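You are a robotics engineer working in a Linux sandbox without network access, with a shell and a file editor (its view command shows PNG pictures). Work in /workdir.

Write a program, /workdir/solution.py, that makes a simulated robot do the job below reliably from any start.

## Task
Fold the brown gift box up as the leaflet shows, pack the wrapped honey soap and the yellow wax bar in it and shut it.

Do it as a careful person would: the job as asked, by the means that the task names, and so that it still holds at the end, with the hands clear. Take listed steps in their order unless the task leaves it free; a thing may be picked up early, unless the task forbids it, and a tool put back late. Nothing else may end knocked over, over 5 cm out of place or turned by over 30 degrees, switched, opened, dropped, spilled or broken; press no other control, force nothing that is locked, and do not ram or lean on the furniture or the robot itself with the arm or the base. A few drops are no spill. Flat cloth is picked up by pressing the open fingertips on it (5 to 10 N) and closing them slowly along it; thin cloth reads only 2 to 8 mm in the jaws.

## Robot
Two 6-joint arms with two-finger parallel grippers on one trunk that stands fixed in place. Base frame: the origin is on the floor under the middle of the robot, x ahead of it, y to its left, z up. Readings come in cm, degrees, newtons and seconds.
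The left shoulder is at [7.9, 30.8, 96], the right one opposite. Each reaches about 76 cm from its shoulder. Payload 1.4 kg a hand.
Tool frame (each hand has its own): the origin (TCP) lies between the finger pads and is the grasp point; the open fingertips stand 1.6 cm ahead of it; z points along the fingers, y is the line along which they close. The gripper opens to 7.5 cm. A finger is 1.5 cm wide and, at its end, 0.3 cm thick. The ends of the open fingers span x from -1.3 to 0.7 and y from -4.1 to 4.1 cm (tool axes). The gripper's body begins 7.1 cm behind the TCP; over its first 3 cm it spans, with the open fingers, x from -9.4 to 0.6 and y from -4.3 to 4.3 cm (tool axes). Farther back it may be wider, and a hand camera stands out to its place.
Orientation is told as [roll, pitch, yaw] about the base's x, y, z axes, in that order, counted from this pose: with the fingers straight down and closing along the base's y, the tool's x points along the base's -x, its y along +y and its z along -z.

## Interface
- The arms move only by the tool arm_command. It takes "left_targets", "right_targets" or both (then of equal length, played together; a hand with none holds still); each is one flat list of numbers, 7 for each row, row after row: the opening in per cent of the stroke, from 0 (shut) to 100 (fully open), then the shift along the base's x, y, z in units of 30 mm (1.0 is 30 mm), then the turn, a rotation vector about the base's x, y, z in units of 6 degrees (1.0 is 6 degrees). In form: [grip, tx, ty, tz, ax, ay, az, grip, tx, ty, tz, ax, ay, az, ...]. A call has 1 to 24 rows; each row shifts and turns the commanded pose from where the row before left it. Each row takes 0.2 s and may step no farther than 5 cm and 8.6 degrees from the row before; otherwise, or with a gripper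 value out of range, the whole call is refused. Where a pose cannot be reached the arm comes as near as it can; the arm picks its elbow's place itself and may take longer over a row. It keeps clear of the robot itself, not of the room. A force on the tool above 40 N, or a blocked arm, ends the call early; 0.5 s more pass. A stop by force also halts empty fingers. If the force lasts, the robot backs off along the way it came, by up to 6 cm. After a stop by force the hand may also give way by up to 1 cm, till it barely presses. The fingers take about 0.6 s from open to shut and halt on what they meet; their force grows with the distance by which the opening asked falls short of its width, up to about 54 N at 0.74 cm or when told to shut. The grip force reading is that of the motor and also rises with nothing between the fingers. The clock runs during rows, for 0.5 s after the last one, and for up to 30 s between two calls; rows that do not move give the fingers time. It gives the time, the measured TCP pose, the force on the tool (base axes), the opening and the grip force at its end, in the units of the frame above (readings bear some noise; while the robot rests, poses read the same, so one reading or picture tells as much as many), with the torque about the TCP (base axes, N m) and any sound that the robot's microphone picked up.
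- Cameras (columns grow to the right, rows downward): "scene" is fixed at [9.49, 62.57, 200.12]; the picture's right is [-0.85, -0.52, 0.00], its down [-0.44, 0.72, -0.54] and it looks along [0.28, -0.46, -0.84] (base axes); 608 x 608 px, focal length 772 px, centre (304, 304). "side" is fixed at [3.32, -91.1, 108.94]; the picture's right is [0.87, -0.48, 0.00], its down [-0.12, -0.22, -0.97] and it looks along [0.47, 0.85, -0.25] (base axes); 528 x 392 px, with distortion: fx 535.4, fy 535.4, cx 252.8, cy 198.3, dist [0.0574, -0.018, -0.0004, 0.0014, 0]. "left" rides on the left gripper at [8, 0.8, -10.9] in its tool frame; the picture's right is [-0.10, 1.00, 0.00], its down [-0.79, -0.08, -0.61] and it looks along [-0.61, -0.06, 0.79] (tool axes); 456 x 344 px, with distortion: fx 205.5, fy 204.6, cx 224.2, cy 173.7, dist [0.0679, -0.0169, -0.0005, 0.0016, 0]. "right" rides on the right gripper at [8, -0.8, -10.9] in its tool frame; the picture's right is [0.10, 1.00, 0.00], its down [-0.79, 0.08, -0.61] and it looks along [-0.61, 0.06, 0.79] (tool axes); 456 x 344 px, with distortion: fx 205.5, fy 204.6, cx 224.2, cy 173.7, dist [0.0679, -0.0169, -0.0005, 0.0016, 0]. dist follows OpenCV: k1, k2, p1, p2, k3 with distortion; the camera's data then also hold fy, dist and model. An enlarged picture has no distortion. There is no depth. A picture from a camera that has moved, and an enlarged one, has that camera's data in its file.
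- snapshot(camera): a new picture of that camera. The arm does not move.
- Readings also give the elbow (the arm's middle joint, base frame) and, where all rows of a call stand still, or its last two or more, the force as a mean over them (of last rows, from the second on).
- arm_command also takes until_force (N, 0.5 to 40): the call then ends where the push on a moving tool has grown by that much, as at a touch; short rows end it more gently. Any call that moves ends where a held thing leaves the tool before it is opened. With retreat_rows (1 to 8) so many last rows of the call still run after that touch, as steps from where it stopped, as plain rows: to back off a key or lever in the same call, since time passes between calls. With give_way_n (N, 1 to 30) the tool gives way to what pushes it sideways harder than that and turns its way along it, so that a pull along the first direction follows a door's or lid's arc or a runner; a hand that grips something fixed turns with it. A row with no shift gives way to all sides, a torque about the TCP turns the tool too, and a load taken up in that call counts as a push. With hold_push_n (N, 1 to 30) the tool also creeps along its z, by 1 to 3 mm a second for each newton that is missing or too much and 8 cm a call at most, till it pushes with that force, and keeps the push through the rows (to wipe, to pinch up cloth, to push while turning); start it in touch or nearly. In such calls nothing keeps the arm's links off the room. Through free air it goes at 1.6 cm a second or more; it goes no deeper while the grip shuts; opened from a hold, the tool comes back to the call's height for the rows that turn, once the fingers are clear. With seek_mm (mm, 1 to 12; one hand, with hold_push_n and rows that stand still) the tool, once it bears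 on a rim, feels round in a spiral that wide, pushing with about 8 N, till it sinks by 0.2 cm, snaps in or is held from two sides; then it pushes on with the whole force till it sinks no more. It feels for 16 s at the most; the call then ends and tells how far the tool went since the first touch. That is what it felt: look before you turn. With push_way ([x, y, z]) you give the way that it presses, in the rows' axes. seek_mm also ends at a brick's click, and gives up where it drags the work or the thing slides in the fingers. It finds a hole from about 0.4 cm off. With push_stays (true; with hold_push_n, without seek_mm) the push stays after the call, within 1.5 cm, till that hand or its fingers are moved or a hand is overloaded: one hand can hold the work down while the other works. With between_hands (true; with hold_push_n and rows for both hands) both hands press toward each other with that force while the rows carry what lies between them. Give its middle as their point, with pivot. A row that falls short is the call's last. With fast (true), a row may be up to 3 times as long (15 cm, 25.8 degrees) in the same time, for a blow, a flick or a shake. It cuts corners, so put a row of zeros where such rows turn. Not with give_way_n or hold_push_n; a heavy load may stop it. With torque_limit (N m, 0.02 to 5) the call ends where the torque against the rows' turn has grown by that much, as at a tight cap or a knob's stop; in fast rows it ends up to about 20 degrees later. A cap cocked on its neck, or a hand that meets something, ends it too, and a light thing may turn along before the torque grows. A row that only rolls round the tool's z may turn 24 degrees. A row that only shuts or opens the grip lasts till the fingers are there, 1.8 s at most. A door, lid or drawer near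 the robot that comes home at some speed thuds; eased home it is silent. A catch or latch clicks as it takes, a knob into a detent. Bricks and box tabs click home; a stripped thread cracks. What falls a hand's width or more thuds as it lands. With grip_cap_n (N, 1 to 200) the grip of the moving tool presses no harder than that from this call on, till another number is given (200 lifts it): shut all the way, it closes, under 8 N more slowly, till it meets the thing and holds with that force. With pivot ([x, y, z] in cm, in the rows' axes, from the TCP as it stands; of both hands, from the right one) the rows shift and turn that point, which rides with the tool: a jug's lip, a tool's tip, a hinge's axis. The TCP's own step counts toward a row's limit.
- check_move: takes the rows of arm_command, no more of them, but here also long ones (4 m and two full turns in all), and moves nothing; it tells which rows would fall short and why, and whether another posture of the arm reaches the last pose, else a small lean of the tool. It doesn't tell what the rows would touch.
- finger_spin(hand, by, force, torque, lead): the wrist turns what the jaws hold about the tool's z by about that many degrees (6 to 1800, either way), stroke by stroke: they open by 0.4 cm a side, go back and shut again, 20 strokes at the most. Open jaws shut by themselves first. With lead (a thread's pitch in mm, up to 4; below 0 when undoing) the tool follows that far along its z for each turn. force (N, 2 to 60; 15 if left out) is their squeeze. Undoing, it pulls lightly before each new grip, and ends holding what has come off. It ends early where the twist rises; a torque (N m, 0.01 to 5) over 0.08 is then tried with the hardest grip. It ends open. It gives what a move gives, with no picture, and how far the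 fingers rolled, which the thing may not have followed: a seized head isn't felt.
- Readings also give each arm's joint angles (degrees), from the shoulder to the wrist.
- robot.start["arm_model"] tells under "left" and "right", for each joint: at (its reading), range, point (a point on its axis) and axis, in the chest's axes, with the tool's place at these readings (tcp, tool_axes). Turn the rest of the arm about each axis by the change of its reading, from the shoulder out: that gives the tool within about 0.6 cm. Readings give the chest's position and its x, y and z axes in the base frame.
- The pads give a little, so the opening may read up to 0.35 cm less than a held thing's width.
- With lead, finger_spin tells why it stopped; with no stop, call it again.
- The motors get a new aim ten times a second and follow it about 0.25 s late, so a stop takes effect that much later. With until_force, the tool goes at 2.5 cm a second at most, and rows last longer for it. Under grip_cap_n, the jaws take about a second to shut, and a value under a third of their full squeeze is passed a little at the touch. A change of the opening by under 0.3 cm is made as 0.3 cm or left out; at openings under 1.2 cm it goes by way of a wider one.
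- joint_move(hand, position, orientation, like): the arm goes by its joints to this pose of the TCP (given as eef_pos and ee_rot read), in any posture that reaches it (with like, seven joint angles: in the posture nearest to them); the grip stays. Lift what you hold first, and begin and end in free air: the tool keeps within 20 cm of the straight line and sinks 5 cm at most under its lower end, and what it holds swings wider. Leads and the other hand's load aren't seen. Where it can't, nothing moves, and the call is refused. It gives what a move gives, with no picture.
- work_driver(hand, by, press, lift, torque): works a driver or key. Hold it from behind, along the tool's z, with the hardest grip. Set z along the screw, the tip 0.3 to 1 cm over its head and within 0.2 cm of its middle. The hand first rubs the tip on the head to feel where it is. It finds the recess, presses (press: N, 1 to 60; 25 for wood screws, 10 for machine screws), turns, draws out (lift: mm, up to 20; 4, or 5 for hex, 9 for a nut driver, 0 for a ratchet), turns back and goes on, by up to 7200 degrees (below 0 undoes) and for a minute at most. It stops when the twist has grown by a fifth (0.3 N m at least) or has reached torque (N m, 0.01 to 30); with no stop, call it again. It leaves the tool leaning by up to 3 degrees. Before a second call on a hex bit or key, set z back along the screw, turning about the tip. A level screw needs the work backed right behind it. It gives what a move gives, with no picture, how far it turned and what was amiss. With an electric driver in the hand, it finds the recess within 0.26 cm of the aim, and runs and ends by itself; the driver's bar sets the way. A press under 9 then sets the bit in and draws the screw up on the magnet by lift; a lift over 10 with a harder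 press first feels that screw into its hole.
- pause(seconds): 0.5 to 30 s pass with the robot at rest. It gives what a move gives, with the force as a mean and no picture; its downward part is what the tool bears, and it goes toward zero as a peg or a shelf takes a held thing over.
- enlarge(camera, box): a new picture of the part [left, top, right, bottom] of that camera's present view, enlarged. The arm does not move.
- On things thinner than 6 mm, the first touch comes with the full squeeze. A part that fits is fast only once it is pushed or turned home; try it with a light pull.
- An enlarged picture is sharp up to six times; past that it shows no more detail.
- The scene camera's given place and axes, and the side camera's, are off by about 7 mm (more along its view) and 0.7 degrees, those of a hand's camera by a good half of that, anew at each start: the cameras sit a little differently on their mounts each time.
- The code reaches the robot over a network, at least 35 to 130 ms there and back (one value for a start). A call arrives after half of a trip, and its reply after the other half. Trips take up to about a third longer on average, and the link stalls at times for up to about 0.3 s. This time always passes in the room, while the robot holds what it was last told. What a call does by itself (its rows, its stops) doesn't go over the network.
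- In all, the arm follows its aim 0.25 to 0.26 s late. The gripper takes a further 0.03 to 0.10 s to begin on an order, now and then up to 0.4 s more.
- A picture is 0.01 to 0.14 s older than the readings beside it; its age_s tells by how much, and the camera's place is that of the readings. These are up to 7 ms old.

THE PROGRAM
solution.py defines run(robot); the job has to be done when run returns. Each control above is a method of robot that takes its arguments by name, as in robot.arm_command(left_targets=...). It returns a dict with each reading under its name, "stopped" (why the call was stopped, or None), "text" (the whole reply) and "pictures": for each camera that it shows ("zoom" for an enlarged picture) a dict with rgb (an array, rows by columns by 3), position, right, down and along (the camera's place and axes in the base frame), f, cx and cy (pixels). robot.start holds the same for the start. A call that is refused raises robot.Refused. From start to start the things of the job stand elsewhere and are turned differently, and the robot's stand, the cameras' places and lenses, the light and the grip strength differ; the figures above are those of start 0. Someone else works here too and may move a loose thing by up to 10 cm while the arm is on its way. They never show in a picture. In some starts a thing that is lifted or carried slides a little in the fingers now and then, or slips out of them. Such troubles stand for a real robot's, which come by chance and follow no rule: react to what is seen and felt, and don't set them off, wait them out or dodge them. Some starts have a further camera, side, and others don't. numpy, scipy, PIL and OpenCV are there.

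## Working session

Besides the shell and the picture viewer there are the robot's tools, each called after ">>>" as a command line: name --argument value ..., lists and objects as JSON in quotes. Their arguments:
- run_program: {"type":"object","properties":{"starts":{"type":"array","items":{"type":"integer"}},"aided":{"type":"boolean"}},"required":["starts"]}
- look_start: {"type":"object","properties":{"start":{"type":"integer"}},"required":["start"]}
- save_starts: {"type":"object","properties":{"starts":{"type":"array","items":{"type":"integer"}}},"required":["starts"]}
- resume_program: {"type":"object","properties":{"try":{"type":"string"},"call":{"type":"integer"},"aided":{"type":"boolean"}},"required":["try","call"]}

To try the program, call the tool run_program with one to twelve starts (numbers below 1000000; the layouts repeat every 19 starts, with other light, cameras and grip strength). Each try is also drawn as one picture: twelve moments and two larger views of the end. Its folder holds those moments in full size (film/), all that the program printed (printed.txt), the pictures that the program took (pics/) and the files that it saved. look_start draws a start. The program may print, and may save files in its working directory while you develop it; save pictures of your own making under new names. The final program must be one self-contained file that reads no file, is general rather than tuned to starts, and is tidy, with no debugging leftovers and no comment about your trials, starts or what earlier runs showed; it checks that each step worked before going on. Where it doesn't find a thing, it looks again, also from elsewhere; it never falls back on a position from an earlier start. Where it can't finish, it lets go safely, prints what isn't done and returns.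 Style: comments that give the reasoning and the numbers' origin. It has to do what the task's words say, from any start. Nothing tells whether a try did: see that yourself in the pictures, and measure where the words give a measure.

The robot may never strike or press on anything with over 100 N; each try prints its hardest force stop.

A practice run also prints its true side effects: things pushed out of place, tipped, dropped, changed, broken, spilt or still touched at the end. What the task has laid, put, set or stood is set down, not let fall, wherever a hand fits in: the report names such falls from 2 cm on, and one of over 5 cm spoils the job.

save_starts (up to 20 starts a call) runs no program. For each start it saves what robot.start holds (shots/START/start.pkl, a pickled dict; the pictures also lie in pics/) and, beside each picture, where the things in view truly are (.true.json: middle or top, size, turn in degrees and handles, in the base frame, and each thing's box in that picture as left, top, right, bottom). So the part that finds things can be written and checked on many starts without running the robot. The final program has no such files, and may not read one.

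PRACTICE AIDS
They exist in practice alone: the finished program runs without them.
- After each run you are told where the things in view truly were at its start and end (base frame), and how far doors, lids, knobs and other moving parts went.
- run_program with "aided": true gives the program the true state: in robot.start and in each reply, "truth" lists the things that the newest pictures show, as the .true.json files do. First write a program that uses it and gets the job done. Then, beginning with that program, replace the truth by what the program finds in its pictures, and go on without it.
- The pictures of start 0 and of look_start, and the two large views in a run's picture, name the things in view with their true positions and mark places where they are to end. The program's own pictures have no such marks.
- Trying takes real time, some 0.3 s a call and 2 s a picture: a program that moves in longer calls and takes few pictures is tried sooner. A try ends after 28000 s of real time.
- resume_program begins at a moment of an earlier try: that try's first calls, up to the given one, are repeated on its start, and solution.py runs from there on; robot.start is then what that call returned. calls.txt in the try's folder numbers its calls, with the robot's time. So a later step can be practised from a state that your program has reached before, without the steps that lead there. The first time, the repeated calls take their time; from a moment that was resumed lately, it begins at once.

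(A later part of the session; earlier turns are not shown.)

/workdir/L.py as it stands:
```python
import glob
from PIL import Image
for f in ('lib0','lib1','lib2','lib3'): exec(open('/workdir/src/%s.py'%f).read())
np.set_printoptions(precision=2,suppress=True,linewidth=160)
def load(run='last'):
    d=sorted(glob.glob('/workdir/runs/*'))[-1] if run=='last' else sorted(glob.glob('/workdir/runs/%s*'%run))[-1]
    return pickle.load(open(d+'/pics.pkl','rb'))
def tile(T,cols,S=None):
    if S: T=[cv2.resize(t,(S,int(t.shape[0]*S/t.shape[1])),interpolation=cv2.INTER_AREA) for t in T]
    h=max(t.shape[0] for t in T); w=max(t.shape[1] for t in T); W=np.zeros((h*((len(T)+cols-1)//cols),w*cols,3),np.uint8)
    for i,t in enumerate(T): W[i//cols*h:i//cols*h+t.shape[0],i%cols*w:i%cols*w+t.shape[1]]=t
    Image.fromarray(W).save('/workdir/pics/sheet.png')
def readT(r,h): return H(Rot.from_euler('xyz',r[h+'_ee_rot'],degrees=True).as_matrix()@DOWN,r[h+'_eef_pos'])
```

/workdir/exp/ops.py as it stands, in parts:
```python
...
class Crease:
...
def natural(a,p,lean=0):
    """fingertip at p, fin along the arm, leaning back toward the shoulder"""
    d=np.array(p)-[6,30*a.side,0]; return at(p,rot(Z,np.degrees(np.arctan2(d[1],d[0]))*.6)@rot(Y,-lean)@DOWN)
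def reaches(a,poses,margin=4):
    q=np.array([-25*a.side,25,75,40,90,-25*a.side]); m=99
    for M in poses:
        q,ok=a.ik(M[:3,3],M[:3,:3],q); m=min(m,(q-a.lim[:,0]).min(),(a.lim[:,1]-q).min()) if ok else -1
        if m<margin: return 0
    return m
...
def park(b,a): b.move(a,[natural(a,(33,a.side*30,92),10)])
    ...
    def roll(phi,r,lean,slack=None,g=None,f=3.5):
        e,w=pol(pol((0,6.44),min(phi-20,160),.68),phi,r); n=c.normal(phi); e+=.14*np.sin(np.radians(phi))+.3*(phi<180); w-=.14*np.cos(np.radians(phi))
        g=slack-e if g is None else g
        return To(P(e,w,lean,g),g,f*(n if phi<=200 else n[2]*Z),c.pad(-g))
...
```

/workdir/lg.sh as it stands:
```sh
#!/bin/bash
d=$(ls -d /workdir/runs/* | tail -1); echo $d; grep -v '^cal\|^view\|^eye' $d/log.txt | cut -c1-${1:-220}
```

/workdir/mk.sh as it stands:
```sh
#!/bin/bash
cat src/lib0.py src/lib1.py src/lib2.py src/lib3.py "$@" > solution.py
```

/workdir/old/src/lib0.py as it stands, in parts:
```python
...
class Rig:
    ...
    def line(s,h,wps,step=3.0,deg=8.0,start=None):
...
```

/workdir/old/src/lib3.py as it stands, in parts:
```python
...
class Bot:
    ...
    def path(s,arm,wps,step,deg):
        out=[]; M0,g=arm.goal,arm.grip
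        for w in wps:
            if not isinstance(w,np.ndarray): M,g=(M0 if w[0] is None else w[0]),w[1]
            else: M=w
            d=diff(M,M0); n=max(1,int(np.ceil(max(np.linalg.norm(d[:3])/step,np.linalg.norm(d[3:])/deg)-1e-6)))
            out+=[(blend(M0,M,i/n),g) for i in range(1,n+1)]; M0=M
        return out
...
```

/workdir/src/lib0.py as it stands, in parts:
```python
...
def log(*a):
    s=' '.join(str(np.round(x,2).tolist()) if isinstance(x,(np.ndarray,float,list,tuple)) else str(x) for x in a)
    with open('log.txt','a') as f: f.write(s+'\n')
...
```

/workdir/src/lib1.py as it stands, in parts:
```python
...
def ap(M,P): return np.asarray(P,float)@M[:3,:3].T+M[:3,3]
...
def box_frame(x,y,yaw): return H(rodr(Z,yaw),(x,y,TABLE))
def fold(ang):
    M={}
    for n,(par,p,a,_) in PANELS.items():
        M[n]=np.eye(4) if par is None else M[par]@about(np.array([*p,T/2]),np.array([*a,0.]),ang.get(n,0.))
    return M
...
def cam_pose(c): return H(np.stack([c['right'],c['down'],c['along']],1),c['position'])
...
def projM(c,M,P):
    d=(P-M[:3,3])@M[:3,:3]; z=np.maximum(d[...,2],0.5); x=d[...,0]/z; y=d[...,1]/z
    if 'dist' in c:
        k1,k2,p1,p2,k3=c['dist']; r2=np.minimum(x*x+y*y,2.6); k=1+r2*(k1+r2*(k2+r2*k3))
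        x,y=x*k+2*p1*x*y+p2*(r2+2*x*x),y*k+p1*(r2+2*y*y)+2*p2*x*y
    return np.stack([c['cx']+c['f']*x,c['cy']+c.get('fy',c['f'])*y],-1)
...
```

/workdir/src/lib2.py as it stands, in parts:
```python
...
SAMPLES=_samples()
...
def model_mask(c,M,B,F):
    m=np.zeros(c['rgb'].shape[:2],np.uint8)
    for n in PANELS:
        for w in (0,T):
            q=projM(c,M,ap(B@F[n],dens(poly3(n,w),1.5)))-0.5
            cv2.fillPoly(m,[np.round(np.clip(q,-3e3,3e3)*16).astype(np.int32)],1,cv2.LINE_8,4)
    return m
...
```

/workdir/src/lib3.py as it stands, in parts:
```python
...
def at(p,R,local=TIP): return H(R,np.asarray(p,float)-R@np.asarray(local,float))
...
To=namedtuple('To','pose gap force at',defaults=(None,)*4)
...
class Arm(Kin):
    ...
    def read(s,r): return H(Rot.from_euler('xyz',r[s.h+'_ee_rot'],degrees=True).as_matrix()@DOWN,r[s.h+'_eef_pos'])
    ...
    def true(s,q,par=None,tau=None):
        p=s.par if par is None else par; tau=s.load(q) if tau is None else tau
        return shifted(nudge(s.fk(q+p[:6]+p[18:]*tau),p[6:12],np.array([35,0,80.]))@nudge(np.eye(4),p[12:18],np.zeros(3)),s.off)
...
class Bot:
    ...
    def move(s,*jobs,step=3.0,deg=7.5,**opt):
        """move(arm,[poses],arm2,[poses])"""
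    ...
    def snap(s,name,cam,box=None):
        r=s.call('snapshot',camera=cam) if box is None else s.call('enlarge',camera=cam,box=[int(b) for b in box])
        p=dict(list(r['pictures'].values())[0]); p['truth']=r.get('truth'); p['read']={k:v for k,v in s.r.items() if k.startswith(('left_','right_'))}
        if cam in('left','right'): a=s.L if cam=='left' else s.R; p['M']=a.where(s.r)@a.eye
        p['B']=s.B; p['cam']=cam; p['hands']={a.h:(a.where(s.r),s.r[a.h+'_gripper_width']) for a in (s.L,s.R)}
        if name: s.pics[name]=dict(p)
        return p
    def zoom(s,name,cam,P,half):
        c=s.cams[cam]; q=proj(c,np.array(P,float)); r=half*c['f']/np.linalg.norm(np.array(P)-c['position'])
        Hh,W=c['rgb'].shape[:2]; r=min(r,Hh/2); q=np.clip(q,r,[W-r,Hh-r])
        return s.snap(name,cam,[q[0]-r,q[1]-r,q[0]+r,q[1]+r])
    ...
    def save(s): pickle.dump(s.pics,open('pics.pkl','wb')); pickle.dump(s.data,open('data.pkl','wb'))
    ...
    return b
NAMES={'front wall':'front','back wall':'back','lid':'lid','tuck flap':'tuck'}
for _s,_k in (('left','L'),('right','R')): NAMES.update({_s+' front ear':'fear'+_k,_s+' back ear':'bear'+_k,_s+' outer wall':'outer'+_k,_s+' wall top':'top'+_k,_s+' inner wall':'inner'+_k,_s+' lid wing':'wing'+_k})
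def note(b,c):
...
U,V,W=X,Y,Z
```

View /workdir/pics/sheet.png

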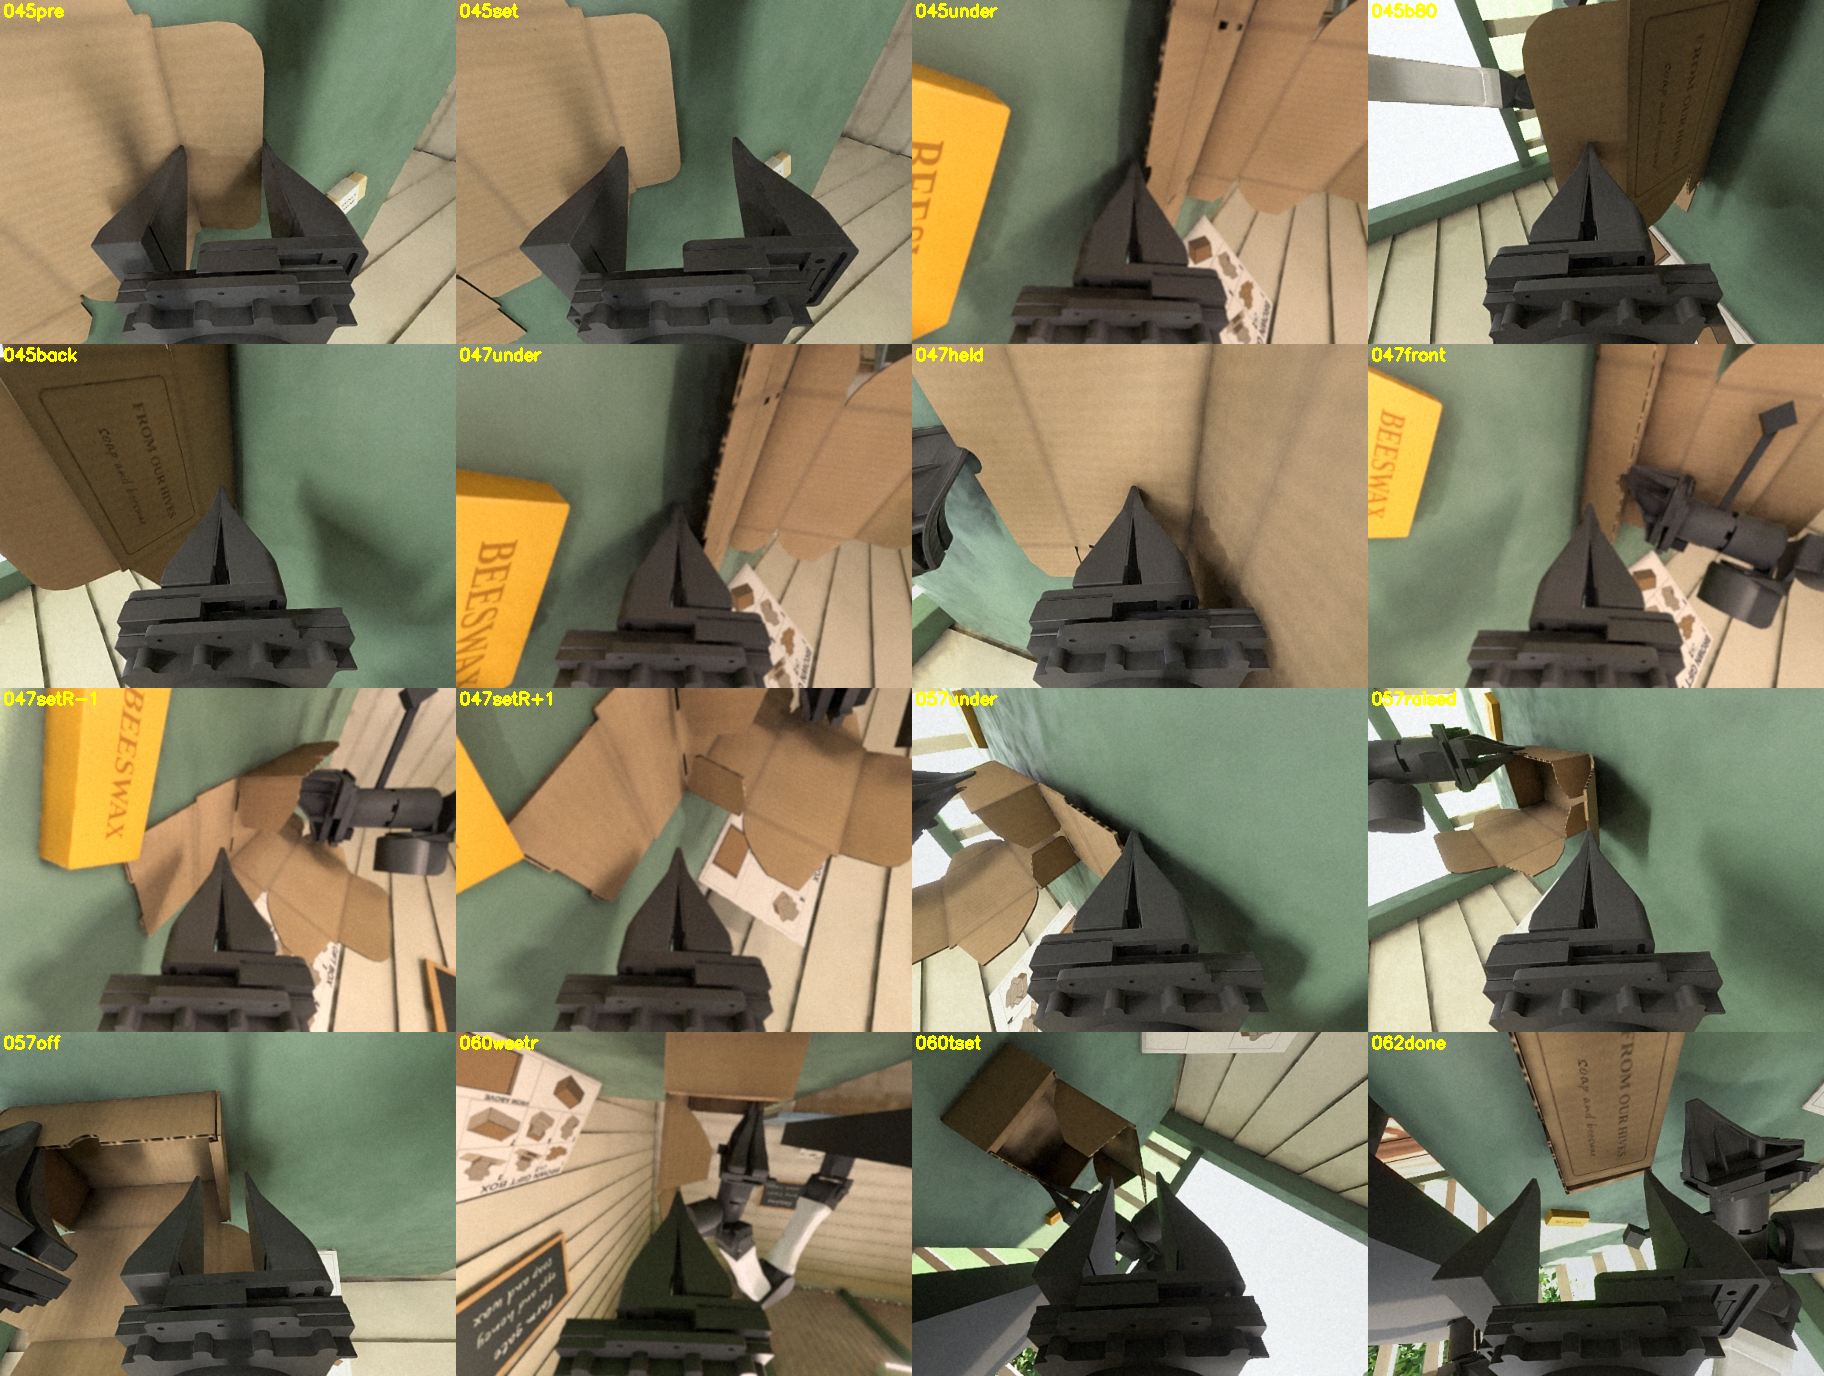

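```bash
cd /workdir && cat > a8.py <<'E'
from L import *
import json
P=load('027')
for n in ('righttips','rightc0','f120_sc','f120_si'):
    c=P[n]; print(n,c['rgb'].shape,{k:(np.round(v,2) if not isinstance(v,str) else v) for k,v in c.items() if k in('f','fy','cx','cy','dist','age_s','model')},list(c))
T=[]
for s in range(19):
    S=pickle.load(open(f'shots/{s}/start.pkl','rb')); tr={}
    for f in glob.glob(f'shots/{s}/pics/*.true.json'):
        for t in json.load(open(f))['things']: tr[t['name']]=t
    g=lambda n:'%5.1f %5.1f %4.0f'%(*tr[n]['centre'][:2],tr[n]['yaw']) if n in tr else '      none      '
    c=S['pictures']['scene']
    print(s,g('brown gift box'),'|',g('wrapped honey soap'),'|',g('yellow wax bar'),'|',np.round(c['position']),round(c['f']),c['rgb'].shape[:2],'side' in S['pictures'],np.round(S['chest position'],1),[n for n in tr if not n.startswith(('brown','wrapped','yellow'))], tr['brown gift box']['size'])
    if 'side' in S['pictures'] and len(T)<6: T.append(S['pictures']['side']['rgb'])
tile(T,3)
E
python3 a8.py
```

```text
righttips (347, 456, 3) {'f': np.float64(557.3), 'cx': np.float64(226.2), 'cy': np.float64(187.0), 'age_s': np.float64(0.08)} ['position', 'right', 'down', 'along', 'f', 'cx', 'cy', 'age_s', 'rgb', 'truth', 'read', 'M', 'B', 'q']
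rightc0 (344, 456, 3) {'f': np.float64(205.5), 'cx': np.float64(224.2), 'cy': np.float64(173.7), 'fy': np.float64(204.6), 'dist': array([ 0.07, -0.02, -0.  ,  0.  ,  0.  ]), 'model': 'radial', 'age_s': np.float64(0.08)} ['position', 'right', 'down', 'along', 'f', 'cx', 'cy', 'fy', 'dist', 'model', 'age_s', 'rgb', 'truth', 'read', 'M', 'B']
f120_sc (608, 608, 3) {'f': np.float64(1672.1), 'cx': np.float64(186.5), 'cy': np.float64(379.7), 'age_s': np.float64(0.08)} ['position', 'right', 'down', 'along', 'f', 'cx', 'cy', 'age_s', 'rgb', 'truth', 'read', 'B']
f120_si (393, 528, 3) {'f': np.float64(797.7), 'cx': np.float64(296.2), 'cy': np.float64(106.0), 'age_s': np.float64(0.08)} ['position', 'right', 'down', 'along', 'f', 'cx', 'cy', 'age_s', 'rgb', 'truth', 'read', 'B']
0  43.5 -10.7  -52 |  69.2  17.1 -170 |  55.1 -43.3 -160 | [  9.  63. 200.] 772 (608, 608) True [ 0. -0. 96.] [] [18.6, 10.8, 0.3]
1  35.6  -8.9  -98 |  48.4  18.2  131 |  48.1 -35.0 -161 | [ 27. -67. 165.] 668 (608, 608) True [-0.  0. 96.] [] [18.6, 10.8, 0.3]
2  37.4  -2.8 -103 |  39.5  24.8   -9 |  48.8 -34.9   13 | [ 17. -74. 132.] 574 (608, 608) True [ 0. -0. 96.] [] [18.6, 10.8, 0.3]
3  45.7 -14.7  -32 |  59.3  33.1  125 |  59.4 -39.1   84 | [ 24. -56. 172.] 646 (608, 608) True [-0. -0. 96.] [] [18.6, 10.8, 0.3]
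4  31.4  -1.7  -27 |  25.0  23.5   52 |  23.0 -34.6  115 | [ 12. -83. 140.] 518 (608, 608) True [ 0.  0. 96.] [] [18.6, 10.8, 0.3]
5  55.5   0.4   64 |  54.9  22.2   21 |  42.7 -31.6  129 | [ 40. -60. 159.] 596 (608, 608) True [-0. -0. 96.] [] [18.6, 10.8, 0.3]
6  39.5   9.1  -88 |  51.4  29.1 -164 |  60.0 -10.8  -43 | [ 22.  66. 140.] 606 (608, 608) True [ 0.  0. 96.] [] [18.6, 10.8, 0.3]
7  45.3   1.1 -137 |  45.3  24.6    4 |  41.9 -31.4  127 | [ 22.  63. 166.] 654 (608, 608) True [-0.  0. 96.] [] [18.6, 10.8, 0.3]
8  35.2   5.3  145 |  23.9  24.6  136 |  34.9 -36.4  172 | [ 81. -77. 147.] 732 (608, 608) True [ 0. -0. 96.] [] [18.6, 10.8, 0.3]
9  36.1   0.3  -53 |  36.4  22.3   19 |  28.7 -21.8  -19 | [ 31.  73. 137.] 655 (608, 608) True [ 0.  0. 96.] [] [18.6, 10.8, 0.3]
10  39.4  -8.2  -35 |  35.3  37.8  149 |  39.8 -30.2   74 | [ 77.  40. 161.] 516 (608, 608) True [-0. -0. 96.] [] [18.6, 10.8, 0.3]
11  48.9   9.2  172 |  34.1  23.1 -101 |  34.7 -20.4  -13 | [ 27. -62. 149.] 697 (608, 608) True [ 0.  0. 96.] [] [18.6, 10.8, 0.3]
12  36.1  12.3   79 |  51.8  46.3  100 |  45.2 -20.5   93 | [ 75.  53. 165.] 622 (608, 608) True [-0.  0. 96.] [] [18.6, 10.8, 0.3]
13  44.0   3.5 -138 |  61.5  36.3  -55 |  34.6 -28.5   78 | [ 36. -74. 142.] 539 (608, 608) True [-0. -0. 96.] [] [18.6, 10.8, 0.3]
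14  45.1  11.7  143 |  39.2  34.0  -14 |  34.3 -22.4   87 | [-63. 137. 221.] 835 (608, 608) True [-0. -0. 96.] [] [18.6, 10.8, 0.3]
15  33.4  -0.6  -14 |  45.7  46.3  114 |  31.9 -22.1  -24 | [ 21.  68. 162.] 619 (608, 608) True [ 0.  0. 96.] [] [18.6, 10.8, 0.3]
16  42.6  -4.9  -51 |  24.4  34.5 -150 |  35.3 -30.1   12 | [ 24.  77. 148.] 541 (608, 608) True [ 0. -0. 96.] [] [18.6, 10.8, 0.3]
17  42.2  -5.4 -156 |  45.5  31.0   53 |  37.3 -38.2 -165 | [ 51.  73. 143.] 539 (608, 608) True [ 0.  0. 96.] [] [18.6, 10.8, 0.3]
18  31.5   3.9 -142 |  26.1  34.9 -174 |  26.7 -25.9   35 | [ 10. 111. 155.] 835 (608, 608) True [ 0.  0. 96.] [] [18.6, 10.8, 0.3]
```

View /workdir/pics/sheet.png

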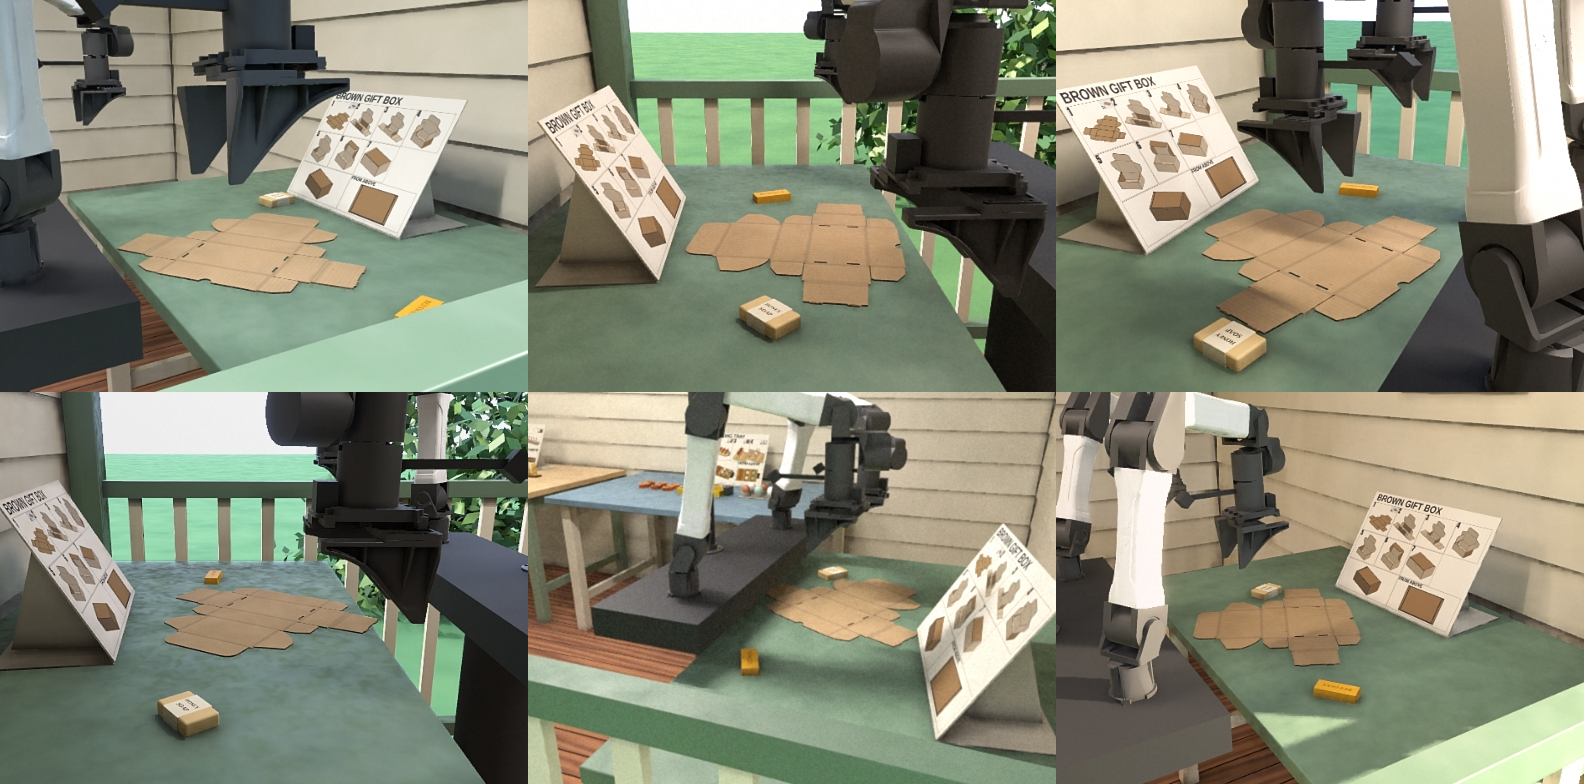

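```bash
cd /workdir && cat > a8.py <<'E'
from L import *
import json
rows={}
for s in range(19):
    S=pickle.load(open(f'shots/{s}/start.pkl','rb')); tr={}
    for f in glob.glob(f'shots/{s}/pics/*.true.json'):
        for t in json.load(open(f))['things']: tr[t['name']]=t
    B=box_frame(*tr['brown gift box']['centre'][:2],tr['brown gift box']['yaw']); out='%2d'%s
    for cam in('scene','left','right'):
        c=S['pictures'][cam]; m=model_mask(c,cam_pose(c),B,fold({})); im=cv2.GaussianBlur(c['rgb'].astype(np.float32),(0,0),.7)+6
        hue=np.log(im[...,0]/im[...,1]); rb=np.log(im[...,0]/im[...,2]); ok=im[...,1]>70
        k=np.ones((15,15),np.uint8); i=(cv2.erode(m,k)>0)&ok; o=(cv2.dilate(m,k,iterations=3)>0)&(cv2.dilate(m,k)==0)&ok
        f=lambda a,w:'%5.2f'%np.median(a[w]) if w.sum()>100 else '  -  '
        out+=' | '+f(hue,i)+f(rb,i)+'  '+f(hue,o)+f(rb,o)+' f%d'%c['f']
    c=S['pictures']['scene']; im=cv2.GaussianBlur(c['rgb'].astype(np.float32),(0,0),.7)+6
    print(out)
E
python3 a8.py
```

```text
 0 |  0.19 0.47  -0.14 0.04 f772 |  0.17 0.41  -0.15-0.01 f205 |  0.16 0.41  -0.16-0.02 f205
 1 |  0.19 0.45  -0.15-0.00 f668 |  0.18 0.39  -0.15-0.03 f205 |  0.16 0.40  -0.15-0.01 f205
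 2 |  0.20 0.50  -0.15 0.05 f573 |  0.19 0.48  -0.11 0.06 f205 |  0.25 0.56  -0.08 0.13 f205
 3 |  0.18 0.43  -0.16-0.01 f646 |  0.12 0.29  -0.20-0.13 f205 |  0.21 0.44  -0.13 0.01 f205
 4 |  0.17 0.45  -0.16 0.00 f518 |  0.17 0.44  -0.16 0.02 f205 |  0.16 0.44  -0.17-0.00 f205
 5 |  0.22 0.55  -0.14 0.08 f596 |  0.17 0.43  -0.15-0.01 f205 |  0.19 0.50  -0.16 0.06 f205
 6 |  0.16 0.44  -0.18-0.01 f605 |  0.13 0.38  -0.20-0.05 f205 |  0.16 0.43  -0.18-0.01 f205
 7 |  0.20 0.48  -0.16 0.02 f654 |  0.19 0.43  -0.12 0.03 f205 |  0.17 0.41  -0.15-0.02 f205
 8 |  0.21 0.49  -0.11 0.05 f732 |  0.22 0.49  -0.13 0.04 f205 |  0.18 0.47  -0.18-0.00 f205
 9 |  0.16 0.41  -0.18-0.04 f655 |  0.21 0.51  -0.12 0.07 f205 |  0.15 0.39  -0.19-0.05 f205
10 |  0.17 0.42  -0.16-0.02 f515 |  0.15 0.37  -0.18-0.05 f205 |  0.20 0.46  -0.12 0.04 f205
11 |  0.17 0.45  -0.18 0.00 f696 |  0.21 0.49  -0.09 0.08 f205 |  0.22 0.51  -0.11 0.09 f205
12 |  0.23 0.55  -0.06 0.10 f622 |  0.19 0.45  -0.12 0.04 f205 |  0.21 0.50  -0.13 0.06 f205
13 |  0.17 0.48  -0.18 0.03 f539 |  0.19 0.49  -0.12 0.08 f205 |  0.17 0.47  -0.14 0.04 f205
14 |  0.24 0.52  -0.02 0.11 f835 |  0.18 0.42  -0.14-0.01 f205 |  0.21 0.46  -0.13 0.02 f205
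15 |  0.20 0.51  -0.13 0.06 f618 |  0.17 0.45  -0.17 0.02 f205 |  0.26 0.60  -0.09 0.14 f205
16 |  0.17 0.46  -0.17 0.00 f541 | -0.09 0.05  -0.42-0.39 f205 |  0.21 0.54  -0.12 0.10 f205
17 |  0.19 0.44  -0.16-0.03 f538 |  0.17 0.40  -0.18-0.02 f205 |  0.19 0.44  -0.14 0.01 f205
18 |  0.20 0.47  -0.14 0.03 f835 |  0.20 0.48  -0.14 0.04 f205 |  0.18 0.46  -0.16 0.02 f205
```

```bash
mkdir -p /workdir/fin && cd /workdir && cat > fin/10_geom.py <<'E'
import re
from collections import namedtuple

import cv2
import numpy as np
from scipy.ndimage import map_coordinates
from scipy.spatial.transform import Rotation

# ======================================================================================
# Geometry. Lengths are in cm, angles in degrees, forces in N; a pose is a 4x4 matrix.
# ======================================================================================

X, Y, Z = np.eye(3)
ZERO = np.zeros(3)
DOWN = np.diag([-1.0, 1.0, -1.0])   # the tool's axes at roll = pitch = yaw = 0
TABLE = 74.0                        # height of the table top


def sin(deg):
    return np.sin(np.radians(deg))


def cos(deg):
    return np.cos(np.radians(deg))


def norm(v):
    return np.linalg.norm(v, axis=-1)


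def unit(v):
    return v / (norm(v)[..., None] + 1e-12)


def wrap(deg, period=360):
    return (deg + period / 2) % period - period / 2


def polar(centre, deg, radius):
    return centre[0] + radius * cos(deg), centre[1] + radius * sin(deg)


def rot(axis, deg):
    """Rotation matrix about a unit axis."""
    x, y, z = axis
    skew = np.array([[0, -z, y], [z, 0, -x], [-y, x, 0]])
    return np.eye(3) + sin(deg) * skew + (1 - cos(deg)) * skew @ skew


def from_rotvec(v):
    return rot(unit(v), norm(v))


def axes(z, x):
    """Rotation matrix with the given z axis, and its x axis as near to x as can be."""
    z = unit(z)
    x = unit(x - z * (x @ z))
    return np.stack([x, np.cross(z, x), z], axis=1)


def pose(rotation=np.eye(3), position=ZERO):
    m = np.eye(4)
    m[:3, :3], m[:3, 3] = rotation, position
    return m


def on_table(x, y, yaw):
    return pose(rot(Z, yaw), (x, y, TABLE))


def yaw_of(m):
    return np.degrees(np.arctan2(m[1, 0], m[0, 0]))


def apply(m, points):
    return np.asarray(points, float) @ m[:3, :3].T + m[:3, 3]


def inverse(m):
    return pose(m[:3, :3].T, -m[:3, :3].T @ m[:3, 3])


def shifted(m, by):
    return pose(m[:3, :3], m[:3, 3] + by)


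def about(point, axis, deg):
    """The motion that turns about a line."""
    r = rot(axis, deg)
    return pose(r, point - r @ point)


def difference(a, b):
    """Shift and rotation vector that take pose b to pose a."""
    turn = Rotation.from_matrix(a[:3, :3] @ b[:3, :3].T).as_rotvec(degrees=True)
    return np.r_[a[:3, 3] - b[:3, 3], turn]


def nudged(m, by):
    """Pose m moved by such a shift and rotation vector."""
    return pose(from_rotvec(by[3:]) @ m[:3, :3], m[:3, 3] + by[:3])


def blend(a, b, share):
    return nudged(a, share * difference(b, a))


def squared_up(columns, position):
    """A pose from axes that were rounded for printing."""
    u, _, vt = np.linalg.svd(np.array(columns, float).T)
    return pose(u @ vt, position)


E
cat > fin/20_card.py <<'E'
# ======================================================================================
# The card: a mailer blank of 17 stiff panels. Its frame lies on the table under the
# middle of the floor panel: u to the right, v toward the lid, w up. The outline and the
# creases are those of the flat blank, measured in pictures from straight above.
# ======================================================================================

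CARD = 0.28                                  # thickness
SIDE, WALL, HEIGHT = 9.33, 5.4, 6.3          # half length, half width, height of the box
LID, TUCK, TUCK_END = 11.69, 22.16, 27.94    # v of the lid's and tuck's creases, and its end
WING = 8.17                                  # u of the wings' creases
CENTROID = np.array([0, 5.6, 0])             # of the flat blank

Panel = namedtuple("Panel", "parent point axis outline")


def blank_panels():
    """Each panel with its crease; a positive angle folds it toward the box's inside."""
    def panel(parent, point, axis, outline):
        return Panel(parent, np.array([*point, CARD / 2]), np.array([*axis, 0.0]),
                     np.array(outline, float))

    def both_sides(half):
        return half + [(-u, v) for u, v in half[::-1]]

    panels = {
        # The floor's own "crease" is its back edge, about which the whole box can tip.
        "floor": panel(None, (0, WALL), (-1, 0), both_sides([(SIDE, -WALL), (SIDE, WALL)])),
        "front": panel("floor", (0, -WALL), (-1, 0), both_sides(
            [(0.01, -10.63), (0.55, -10.78), (0.98, -11.2), (1.09, -11.71), (9.05, -11.71),
             (9.05, -WALL)])),
        "back": panel("floor", (0, WALL), (1, 0), both_sides([(9.05, WALL), (9.05, 11.75)])),
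        "lid": panel("back", (0, LID), (1, 0), both_sides([(8.3, LID), (8.3, 22.25)])),
        "tuck": panel("lid", (0, TUCK), (1, 0), both_sides(
            [(7.77, TUCK), (7.77, 25.78), (7.62, 26.55), (7.05, 27.35), (6.42, 27.76),
             (5.55, TUCK_END)])),
    }
    ear = [(9, 5.77), (13.65, 5.77), (14.02, 6.17), (14.02, 9.94), (11.48, 11.37), (9, 11.53)]
    right_hand_flaps = (
        ("front ear", "front", 9.0, [(u, -v) for u, v in ear]),
        ("back ear", "back", 9.0, ear),
        ("outer", "floor", SIDE, [(SIDE, -5.42), (9.95, -5.56), (15.72, -5.56), (15.72, 5.56),
                                  (9.95, 5.56), (SIDE, 5.42)]),
        ("top", "outer", 15.63, [(15.63, -5.12), (16.31, -5.1), (16.31, 5.1), (15.63, 5.12)]),
        ("inner", "top", 16.31, [(16.31, -5.1), (22.48, -4.82), (22.48, -3.93), (22.78, -3.68),
                                 (22.78, -2), (22.48, -1.78), (22.48, 1.78), (22.78, 2),
                                 (22.78, 3.68), (22.48, 3.93), (22.48, 4.82), (16.31, 5.1)]),
        ("wing", "lid", WING, [(WING, 12.05), (9.12, 12.16), (9.98, 12.5), (10.92, 13.12),
                               (11.85, 14), (12.82, 15.2), (13.63, 16.46), (13.63, 19.66),
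                               (WING, 21.66)]),
    )
    for side, sign in (("right ", 1), ("left ", -1)):
        for name, parent, u, outline in right_hand_flaps:
            panels[side + name] = panel(parent if parent in panels else side + parent,
                                        (sign * u, 0), (0, -sign), np.array(outline) * (sign, 1))
    return panels


PANELS = blank_panels()
INDEX = {name: i for i, name in enumerate(PANELS)}


def panel_frames(shape):
    """Where each panel is. A shape is x, y and yaw of the card, then each panel's angle."""
    frames = []
    for panel, angle in zip(PANELS.values(), shape[3:]):
        parent = frames[INDEX[panel.parent]] if panel.parent else on_table(*shape[:3])
        frames.append(parent @ about(panel.point, panel.axis, angle))
    return np.array(frames)


def carried_by():
    """[i, j]: does panel i move when crease j folds?"""
    table = np.eye(len(PANELS), dtype=bool)
    for i, panel in enumerate(PANELS.values()):
        if panel.parent:
            table[i] |= table[INDEX[panel.parent]]
    return table


def rim_points(outlines, step):
    """Points along outlines: the outline's number, the point, the outward direction."""
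    rows = []
    for i, corners in enumerate(outlines):
        following = np.roll(corners, -1, axis=0)
        sense = np.sign(np.sum(corners[:, 0] * following[:, 1] - corners[:, 1] * following[:, 0]))
        for a, b in zip(corners, following):
            du, dv = sense * unit(b - a)
            count = int(norm(b - a) / step + 0.2)
            rows += [(i, *(a + (b - a) * (k + 0.5) / count), CARD / 2, dv, -du, 0)
                     for k in range(count)]
    rows = np.array(rows)
    return rows[:, 0].astype(int), rows[:, 1:4], rows[:, 4:]


def panel_charts():
    """For each panel, which cells of 0.5 mm it covers; the flat blank fits in +-30 cm."""
    charts = np.zeros((len(PANELS), 1201, 1201), np.uint8)
    for chart, panel in zip(charts, PANELS.values()):
        cv2.fillPoly(chart, [np.round(panel.outline * 20 + 600).astype(np.int32)], 1)
    return charts > 0


CARRIED_BY = carried_by()
RIM_STEP = 0.6
RIM_PANEL, RIM_POINT, RIM_OUT = rim_points([p.outline for p in PANELS.values()], RIM_STEP)
CHARTS = panel_charts()


def first_hit(frames, eye, rays):
    """How many ray lengths from the eye each ray first meets the card (inf: never)."""
    rotations = frames[:, :3, :3]
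    origin = np.einsum("pi,pij->pj", eye - frames[:, :3, 3], rotations)
    local = rays @ rotations
    far = (CARD / 2 - origin[:, 2:]) / (local[..., 2] + 1e-9)
    cell = np.clip((origin[:, None, :2] + far[..., None] * local[..., :2]) * 20 + 600.5, 0, 1200)
    cell = cell.astype(int)
    inside = CHARTS[np.arange(len(frames))[:, None], cell[..., 1], cell[..., 0]]
    return np.where(inside & (far > 0), far, np.inf).min(axis=0)


E
cat > fin/40_vision.py <<'E'
# ======================================================================================
# Seeing. The card is found by laying its model's outline onto the edges in pictures.
# ======================================================================================

# Colour is taken as (log R/G, log R/B), which hardly changes with the light's strength.
# Against the green cloth the card reads (0.34, 0.44), the pale wall and the leaflet about
# (0.2, 0.2), the soap's wrapper (0.3, 0.6) and the wax (0.5, 1.3).
CARD_TINT = np.array([0.34, 0.44])

Outline = namedtuple("Outline", "panel point along out free")
Edges = namedtuple("Edges", "panel point normal weight")


class Picture:
    """An undistorted picture, where it was taken from, and what its pixels look like."""

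    def __init__(self, data, eye):
        self.rgb, self.f, self.centre = data["rgb"], data["f"], np.array([data["cx"], data["cy"]])
        self.eye = eye
        # A little blur and a floor of 6 grey levels keep the grain out of dark parts.
        logs = np.log(cv2.GaussianBlur(self.rgb.astype(np.float32), (0, 0), 0.7) + 6)
        self.tint = logs[..., :1] - logs[..., 1:]
        self.light = logs[..., 1]
        self.clear = np.ones(self.light.shape, np.uint8)    # 0 where the robot is in the way

    def balance(self, cloth):
        """Take out the camera's colour cast; card is then > 0, anything else < 0."""
        self.tint = self.tint - cloth.astype(np.float32)
        self.card = np.clip(((self.tint - (0.17, 0.3)) / 0.1).min(axis=2), -1, 1)

    def pixels(self, points):
        local = (points - self.eye[:3, 3]) @ self.eye[:3, :3]
        return self.centre - 0.5 + self.f * local[..., :2] / np.maximum(local[..., 2:], 0.01)

    def sample(self, image, points):
        """The image's values where it shows these points; 0 outside the picture."""
        pixels = self.pixels(points)
        return map_coordinates(image, [pixels[..., 1], pixels[..., 0]], order=1, output=float)

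    def hide(self, points):
        """Mark a convex part of the robot as in the way."""
        points = points[(points - self.eye[:3, 3]) @ self.eye[:3, 2] > 1]
        if len(points) > 2:
            cv2.fillConvexPoly(self.clear, cv2.convexHull(self.pixels(points).astype(np.int32)), 0)

    def outline(self, frames):
        """The card's visible contour: free (nothing of it behind) or in front of itself."""
        eye, rotations = self.eye[:3, 3], frames[RIM_PANEL, :3, :3]
        point = np.einsum("nij,nj->ni", rotations, RIM_POINT) + frames[RIM_PANEL, :3, 3]
        outward, face = np.einsum("nij,nj->ni", rotations, RIM_OUT), rotations[:, :, 2]
        along, ray = np.cross(face, outward), point - eye
        out = unit(np.cross(ray, along))
        out *= np.sign((out * outward).sum(axis=1))[:, None]
        # Of the cut edge's two sides, the one that lies farther out makes the contour.
        point = point + face * CARD / 2 * np.sign((out * face).sum(axis=1))[:, None]
        keep = (self.sample(self.clear, point) > 0.99) & (norm(np.cross(unit(ray), along)) > 0.3)
        far = norm(ray[keep])
        before = (1 - first_hit(frames, eye, ray[keep])) * far
        behind = (first_hit(frames, eye, (point + 0.25 * out)[keep] - eye) - 1) * far
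        seen = (before < 0.4) & (behind > 1.2)
        keep[keep] = seen
        return Outline(RIM_PANEL[keep], point[keep], along[keep], out[keep], np.isinf(behind[seen]))

    def crossings(self, outline, reach):
        """How far out of each contour point the nearest fitting edge lies (inf: none)."""
        step = max(0.05, reach / 25)
        wide = max(1, round(0.2 / step))
        count = int(reach / step) + wide + 1
        offsets = np.arange(-count, count + 1) * step
        points = outline.point[:, None] + offsets[:, None] * outline.out[:, None]
        card, light, clear = (self.sample(image, points)
                              for image in (self.card, self.light, self.clear))

        def beside(values, by):
            return values[:, wide + by:values.shape[1] - wide - 1 + by]

        # A free edge is where card colour ends.
        inner, outer = beside(card, 0), beside(card, 1)
        ends = ((inner > 0) & (outer <= 0) & (beside(card, -wide) > 0)
                & (beside(card, wide + 1) < -0.3))
        # Card before card shows only as a step in brightness, of 15 % at least.
        jump = np.abs(beside(light, wide) - beside(light, 1 - wide))
        steps = ((jump > 0.15) & (jump >= np.roll(jump, 1, axis=1))
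                 & (jump > np.roll(jump, -1, axis=1)) & (beside(card, wide + 1) > 0))
        free = outline.free[:, None]
        where = offsets[wide:-wide - 1] + step * np.where(
            free, inner / np.maximum(inner - outer, 1e-6), 0.5)
        found = np.where(free, ends, steps) & (beside(clear, -wide) * beside(clear, wide + 1) > 0.99)
        where = np.where(found, where, np.inf)
        return where[np.arange(len(where)), np.abs(where).argmin(axis=1)]


def edge_equations(picture, shape, reach):
    """Misses between model and picture (cm), their weights, and how they change with the
    shape and with a nudge of the camera."""
    frames = panel_frames(shape)
    outline = picture.outline(frames)
    miss = picture.crossings(outline, reach)
    found = np.isfinite(miss)
    point, out = outline.point[found], outline.out[found]

    def turning(centre):
        return np.radians(np.cross(point - centre, out))

    by_fold = np.stack([turning(apply(frame, panel.point)) @ (frame[:3, :3] @ panel.axis)
                        for frame, panel in zip(frames, PANELS.values())], axis=1)
    by_shape = np.c_[out[:, :2], turning(np.r_[shape[:2], 0])[:, 2],
                     by_fold * CARRIED_BY[outline.panel[found]]]
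    by_camera = -np.c_[out, turning(picture.eye[:3, 3])]
    return miss[found], np.where(outline.free[found], 1, 0.3), by_shape, by_camera


E
cat > V.py <<'E'
import glob,pickle,json,time
from PIL import Image
for f in ('10_geom','20_card','40_vision'): exec(open('/workdir/fin/%s.py'%f).read())
np.set_printoptions(precision=2,suppress=True,linewidth=170)
def rundir(run='last'): return sorted(glob.glob('/workdir/runs/*'))[-1] if run=='last' else sorted(glob.glob('/workdir/runs/%s*'%run))[-1]
def load(run='last'): return pickle.load(open(rundir(run)+'/pics.pkl','rb'))
def tile(T,cols,S=None):
    if S: T=[cv2.resize(t,(S,int(t.shape[0]*S/t.shape[1])),interpolation=cv2.INTER_AREA) for t in T]
    h=max(t.shape[0] for t in T); w=max(t.shape[1] for t in T); W=np.zeros((h*((len(T)+cols-1)//cols),w*cols,3),np.uint8)
    for i,t in enumerate(T): W[i//cols*h:i//cols*h+t.shape[0],i%cols*w:i%cols*w+t.shape[1]]=t
    Image.fromarray(W).save('/workdir/pics/sheet.png')
TN={'front wall':'front','back wall':'back','lid':'lid','tuck flap':'tuck'}
for s_ in ('left ','right '): TN.update({s_+a:s_+b for a,b in (('front ear','front ear'),('back ear','back ear'),('outer wall','outer'),('wall top','top'),('inner wall','inner'),('lid wing','wing'))})
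def truth_shape(tr,shape):
    shape=shape.copy(); seen=set()
    for t in tr or []:
        if t['name']=='brown gift box': shape[:3]=*t['centre'][:2],t['yaw']; shape[3]=t['tilt']; seen.add('box')
        elif t['name'][15:] in TN and 'now' in t: shape[3+INDEX[TN[t['name'][15:]]]]=t['now']; seen.add(TN[t['name'][15:]])
    return shape,seen
def undist(c):
    if 'dist' not in c: return c,None
    K=np.array([[c['f'],0,c['cx']-.5],[0,c['fy'],c['cy']-.5],[0,0,1]]); K2=K.copy(); K2[1,1]=c['f']
    return dict(c,rgb=cv2.undistort(c['rgb'],K,np.array(c['dist']),None,K2)),cv2.erode(cv2.undistort(np.ones(c['rgb'].shape[:2],np.uint8),K,np.array(c['dist']),None,K2),np.ones((5,5)))
def draw(p,shape,label='',reach=.3):
    im=p.rgb.copy(); im[p.clear==0]=im[p.clear==0]//2+np.array([0,0,60],np.uint8); o=p.outline(panel_frames(shape)); m=np.isfinite(p.crossings(o,reach))
    for q,f,k in zip(p.pixels(o.point),o.free,m): cv2.circle(im,(int(round(q[0])),int(round(q[1]))),1,(0,255,0) if k and f else (0,255,255) if k else (255,0,0) if f else (255,0,255),-1)
    cv2.putText(im,label,(3,16),0,.5,(255,255,0),2); return im
E
python3 - <<'E'
import sys; sys.path.insert(0,'/workdir')
from V import *
P=load('047'); print(list(P['front'])); print(P['front']['read']); print(len(RIM_POINT))
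print([ (t['name'],t.get('now')) for t in P['held']['truth']])
E
```

```text
['position', 'right', 'down', 'along', 'f', 'cx', 'cy', 'fy', 'dist', 'model', 'age_s', 'rgb', 'truth', 'read', 'M', 'B', 'cam', 'hands']
{'left_eef_pos': [35.16, 1.29, 75.54], 'left_ee_rot': [-16.5, 0.6, 7.4], 'left_contact_force': [-0.9, 2.0, 24.1], 'left_torque': [-0.11, -0.07, -0.02], 'left_gripper_width': 0.0, 'left_grip_force': 43.3, 'left_joint angles': [35.3, 43.2, 0.0, 101.6, 24.2, 77.6, 44.0], 'left_elbow': [22.39, 18.39, 115.2], 'right_eef_pos': [34.05, -13.59, 82.98], 'right_ee_rot': [45.5, -0.5, 5.1], 'right_contact_force': [0.1, 0.1, -2.4], 'right_torque': [0.11, -0.09, 0.05], 'right_gripper_width': 0.0, 'right_grip_force': 43.6, 'right_joint angles': [8.5, 28.7, 0.0, 117.7, 29.7, 44.6, 4.8], 'right_elbow': [20.48, -27.81, 119.1]}
906
[('brown gift box', None), ('wrapped honey soap', None), ('brown gift box inside', None), ('yellow wax bar', None), ('brown gift box front wall', 12.0), ('brown gift box back wall', 68.5), ('brown gift box left front ear', 0.1), ('brown gift box right back ear', -1.1), ('brown gift box right outer wall', 0.5), ('brown gift box lid', 0.1), ('brown gift box right front ear', 0.1), ('brown gift box right wall top', -0.0), ('brown gift box left back ear', -1.1), ('brown gift box right lid wing', 0.2), ('brown gift box left outer wall', 0.1), ('brown gift box left lid wing', 0.4)]
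```

```bash
cd /workdir
cat > exp/e37.py <<'E'
def run(robot):
    b=Bot(robot); rng=np.random.default_rng(1)
    try:
        park(b,b.L); park(b,b.R); sense(b); B=b.B; S=np.concatenate([s[0] for s in SAMPLES.values()])
        b.zoom('scene','scene',B[:3,3],40)
        for a in (b.L,b.R):
            s=a.side; n=0
            b.move(a,[To(gap=0)])
            while n<34:
                R=rot(X,-s*rng.uniform(0,65))@rot(Y,-rng.uniform(-8,35))@rot(Z,-s*rng.uniform(-50,110))@DOWN
                M=at([rng.uniform(28,48),s*rng.uniform(-5,36),rng.uniform(82,90)],R); C=M@a.eye
                if C[0,3]<22 or C[2,3]<82 or ap(M,[-9.4,0,-7])[0]<21 or ap(M,[-9.4,0,-7])[2]<80: continue
                q=projM(b.cams[a.h],C,ap(B,S))
                if ((q[:,0]>0)&(q[:,0]<456)&(q[:,1]>0)&(q[:,1]<230)).mean()<.3: continue
                path=[blend(a.goal,M,t) for t in np.linspace(0,1,7)[1:]]
                if not reaches(a,path,4) or not b.free(a,path): continue
                try: b.move(a,[M])
                except (Stopped,Unreachable) as e: log('stop',repr(e)); continue
                b.snap('%s%d'%(a.h,n),a.h,[0,0,456,344]); n+=1
            for j,(y,lean) in enumerate(((0,25),(4,50))):
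                p=np.array([36,s*y,TABLE]); P=lambda w:at(p+w*Z,rot(X,-s*lean)@rot(Z,-s*10)@DOWN)
                b.move(a,[natural(a,(34,s*15,88),0),P(6),P(2.5)]); b.move(a,[P(0),To(force=-6*Z)],step=.4)
                for i,F in enumerate(([0,0,-8],[0,0,-16],[0,0,-24],[0,8,-20],[0,-8,-20],[8,0,-20],[-8,0,-20])):
                    b.move(a,[To(force=np.array(F,float))]); b.snap('%sp%d%d'%(a.h,j,i),a.h,[0,0,456,344])
                b.move(a,[To(force=-6*Z),To(force=O3),P(8)])
            park(b,a)
    finally: b.save()
E
./mk.sh exp/ops.py exp/e37.py
```

```text
(no output)
```

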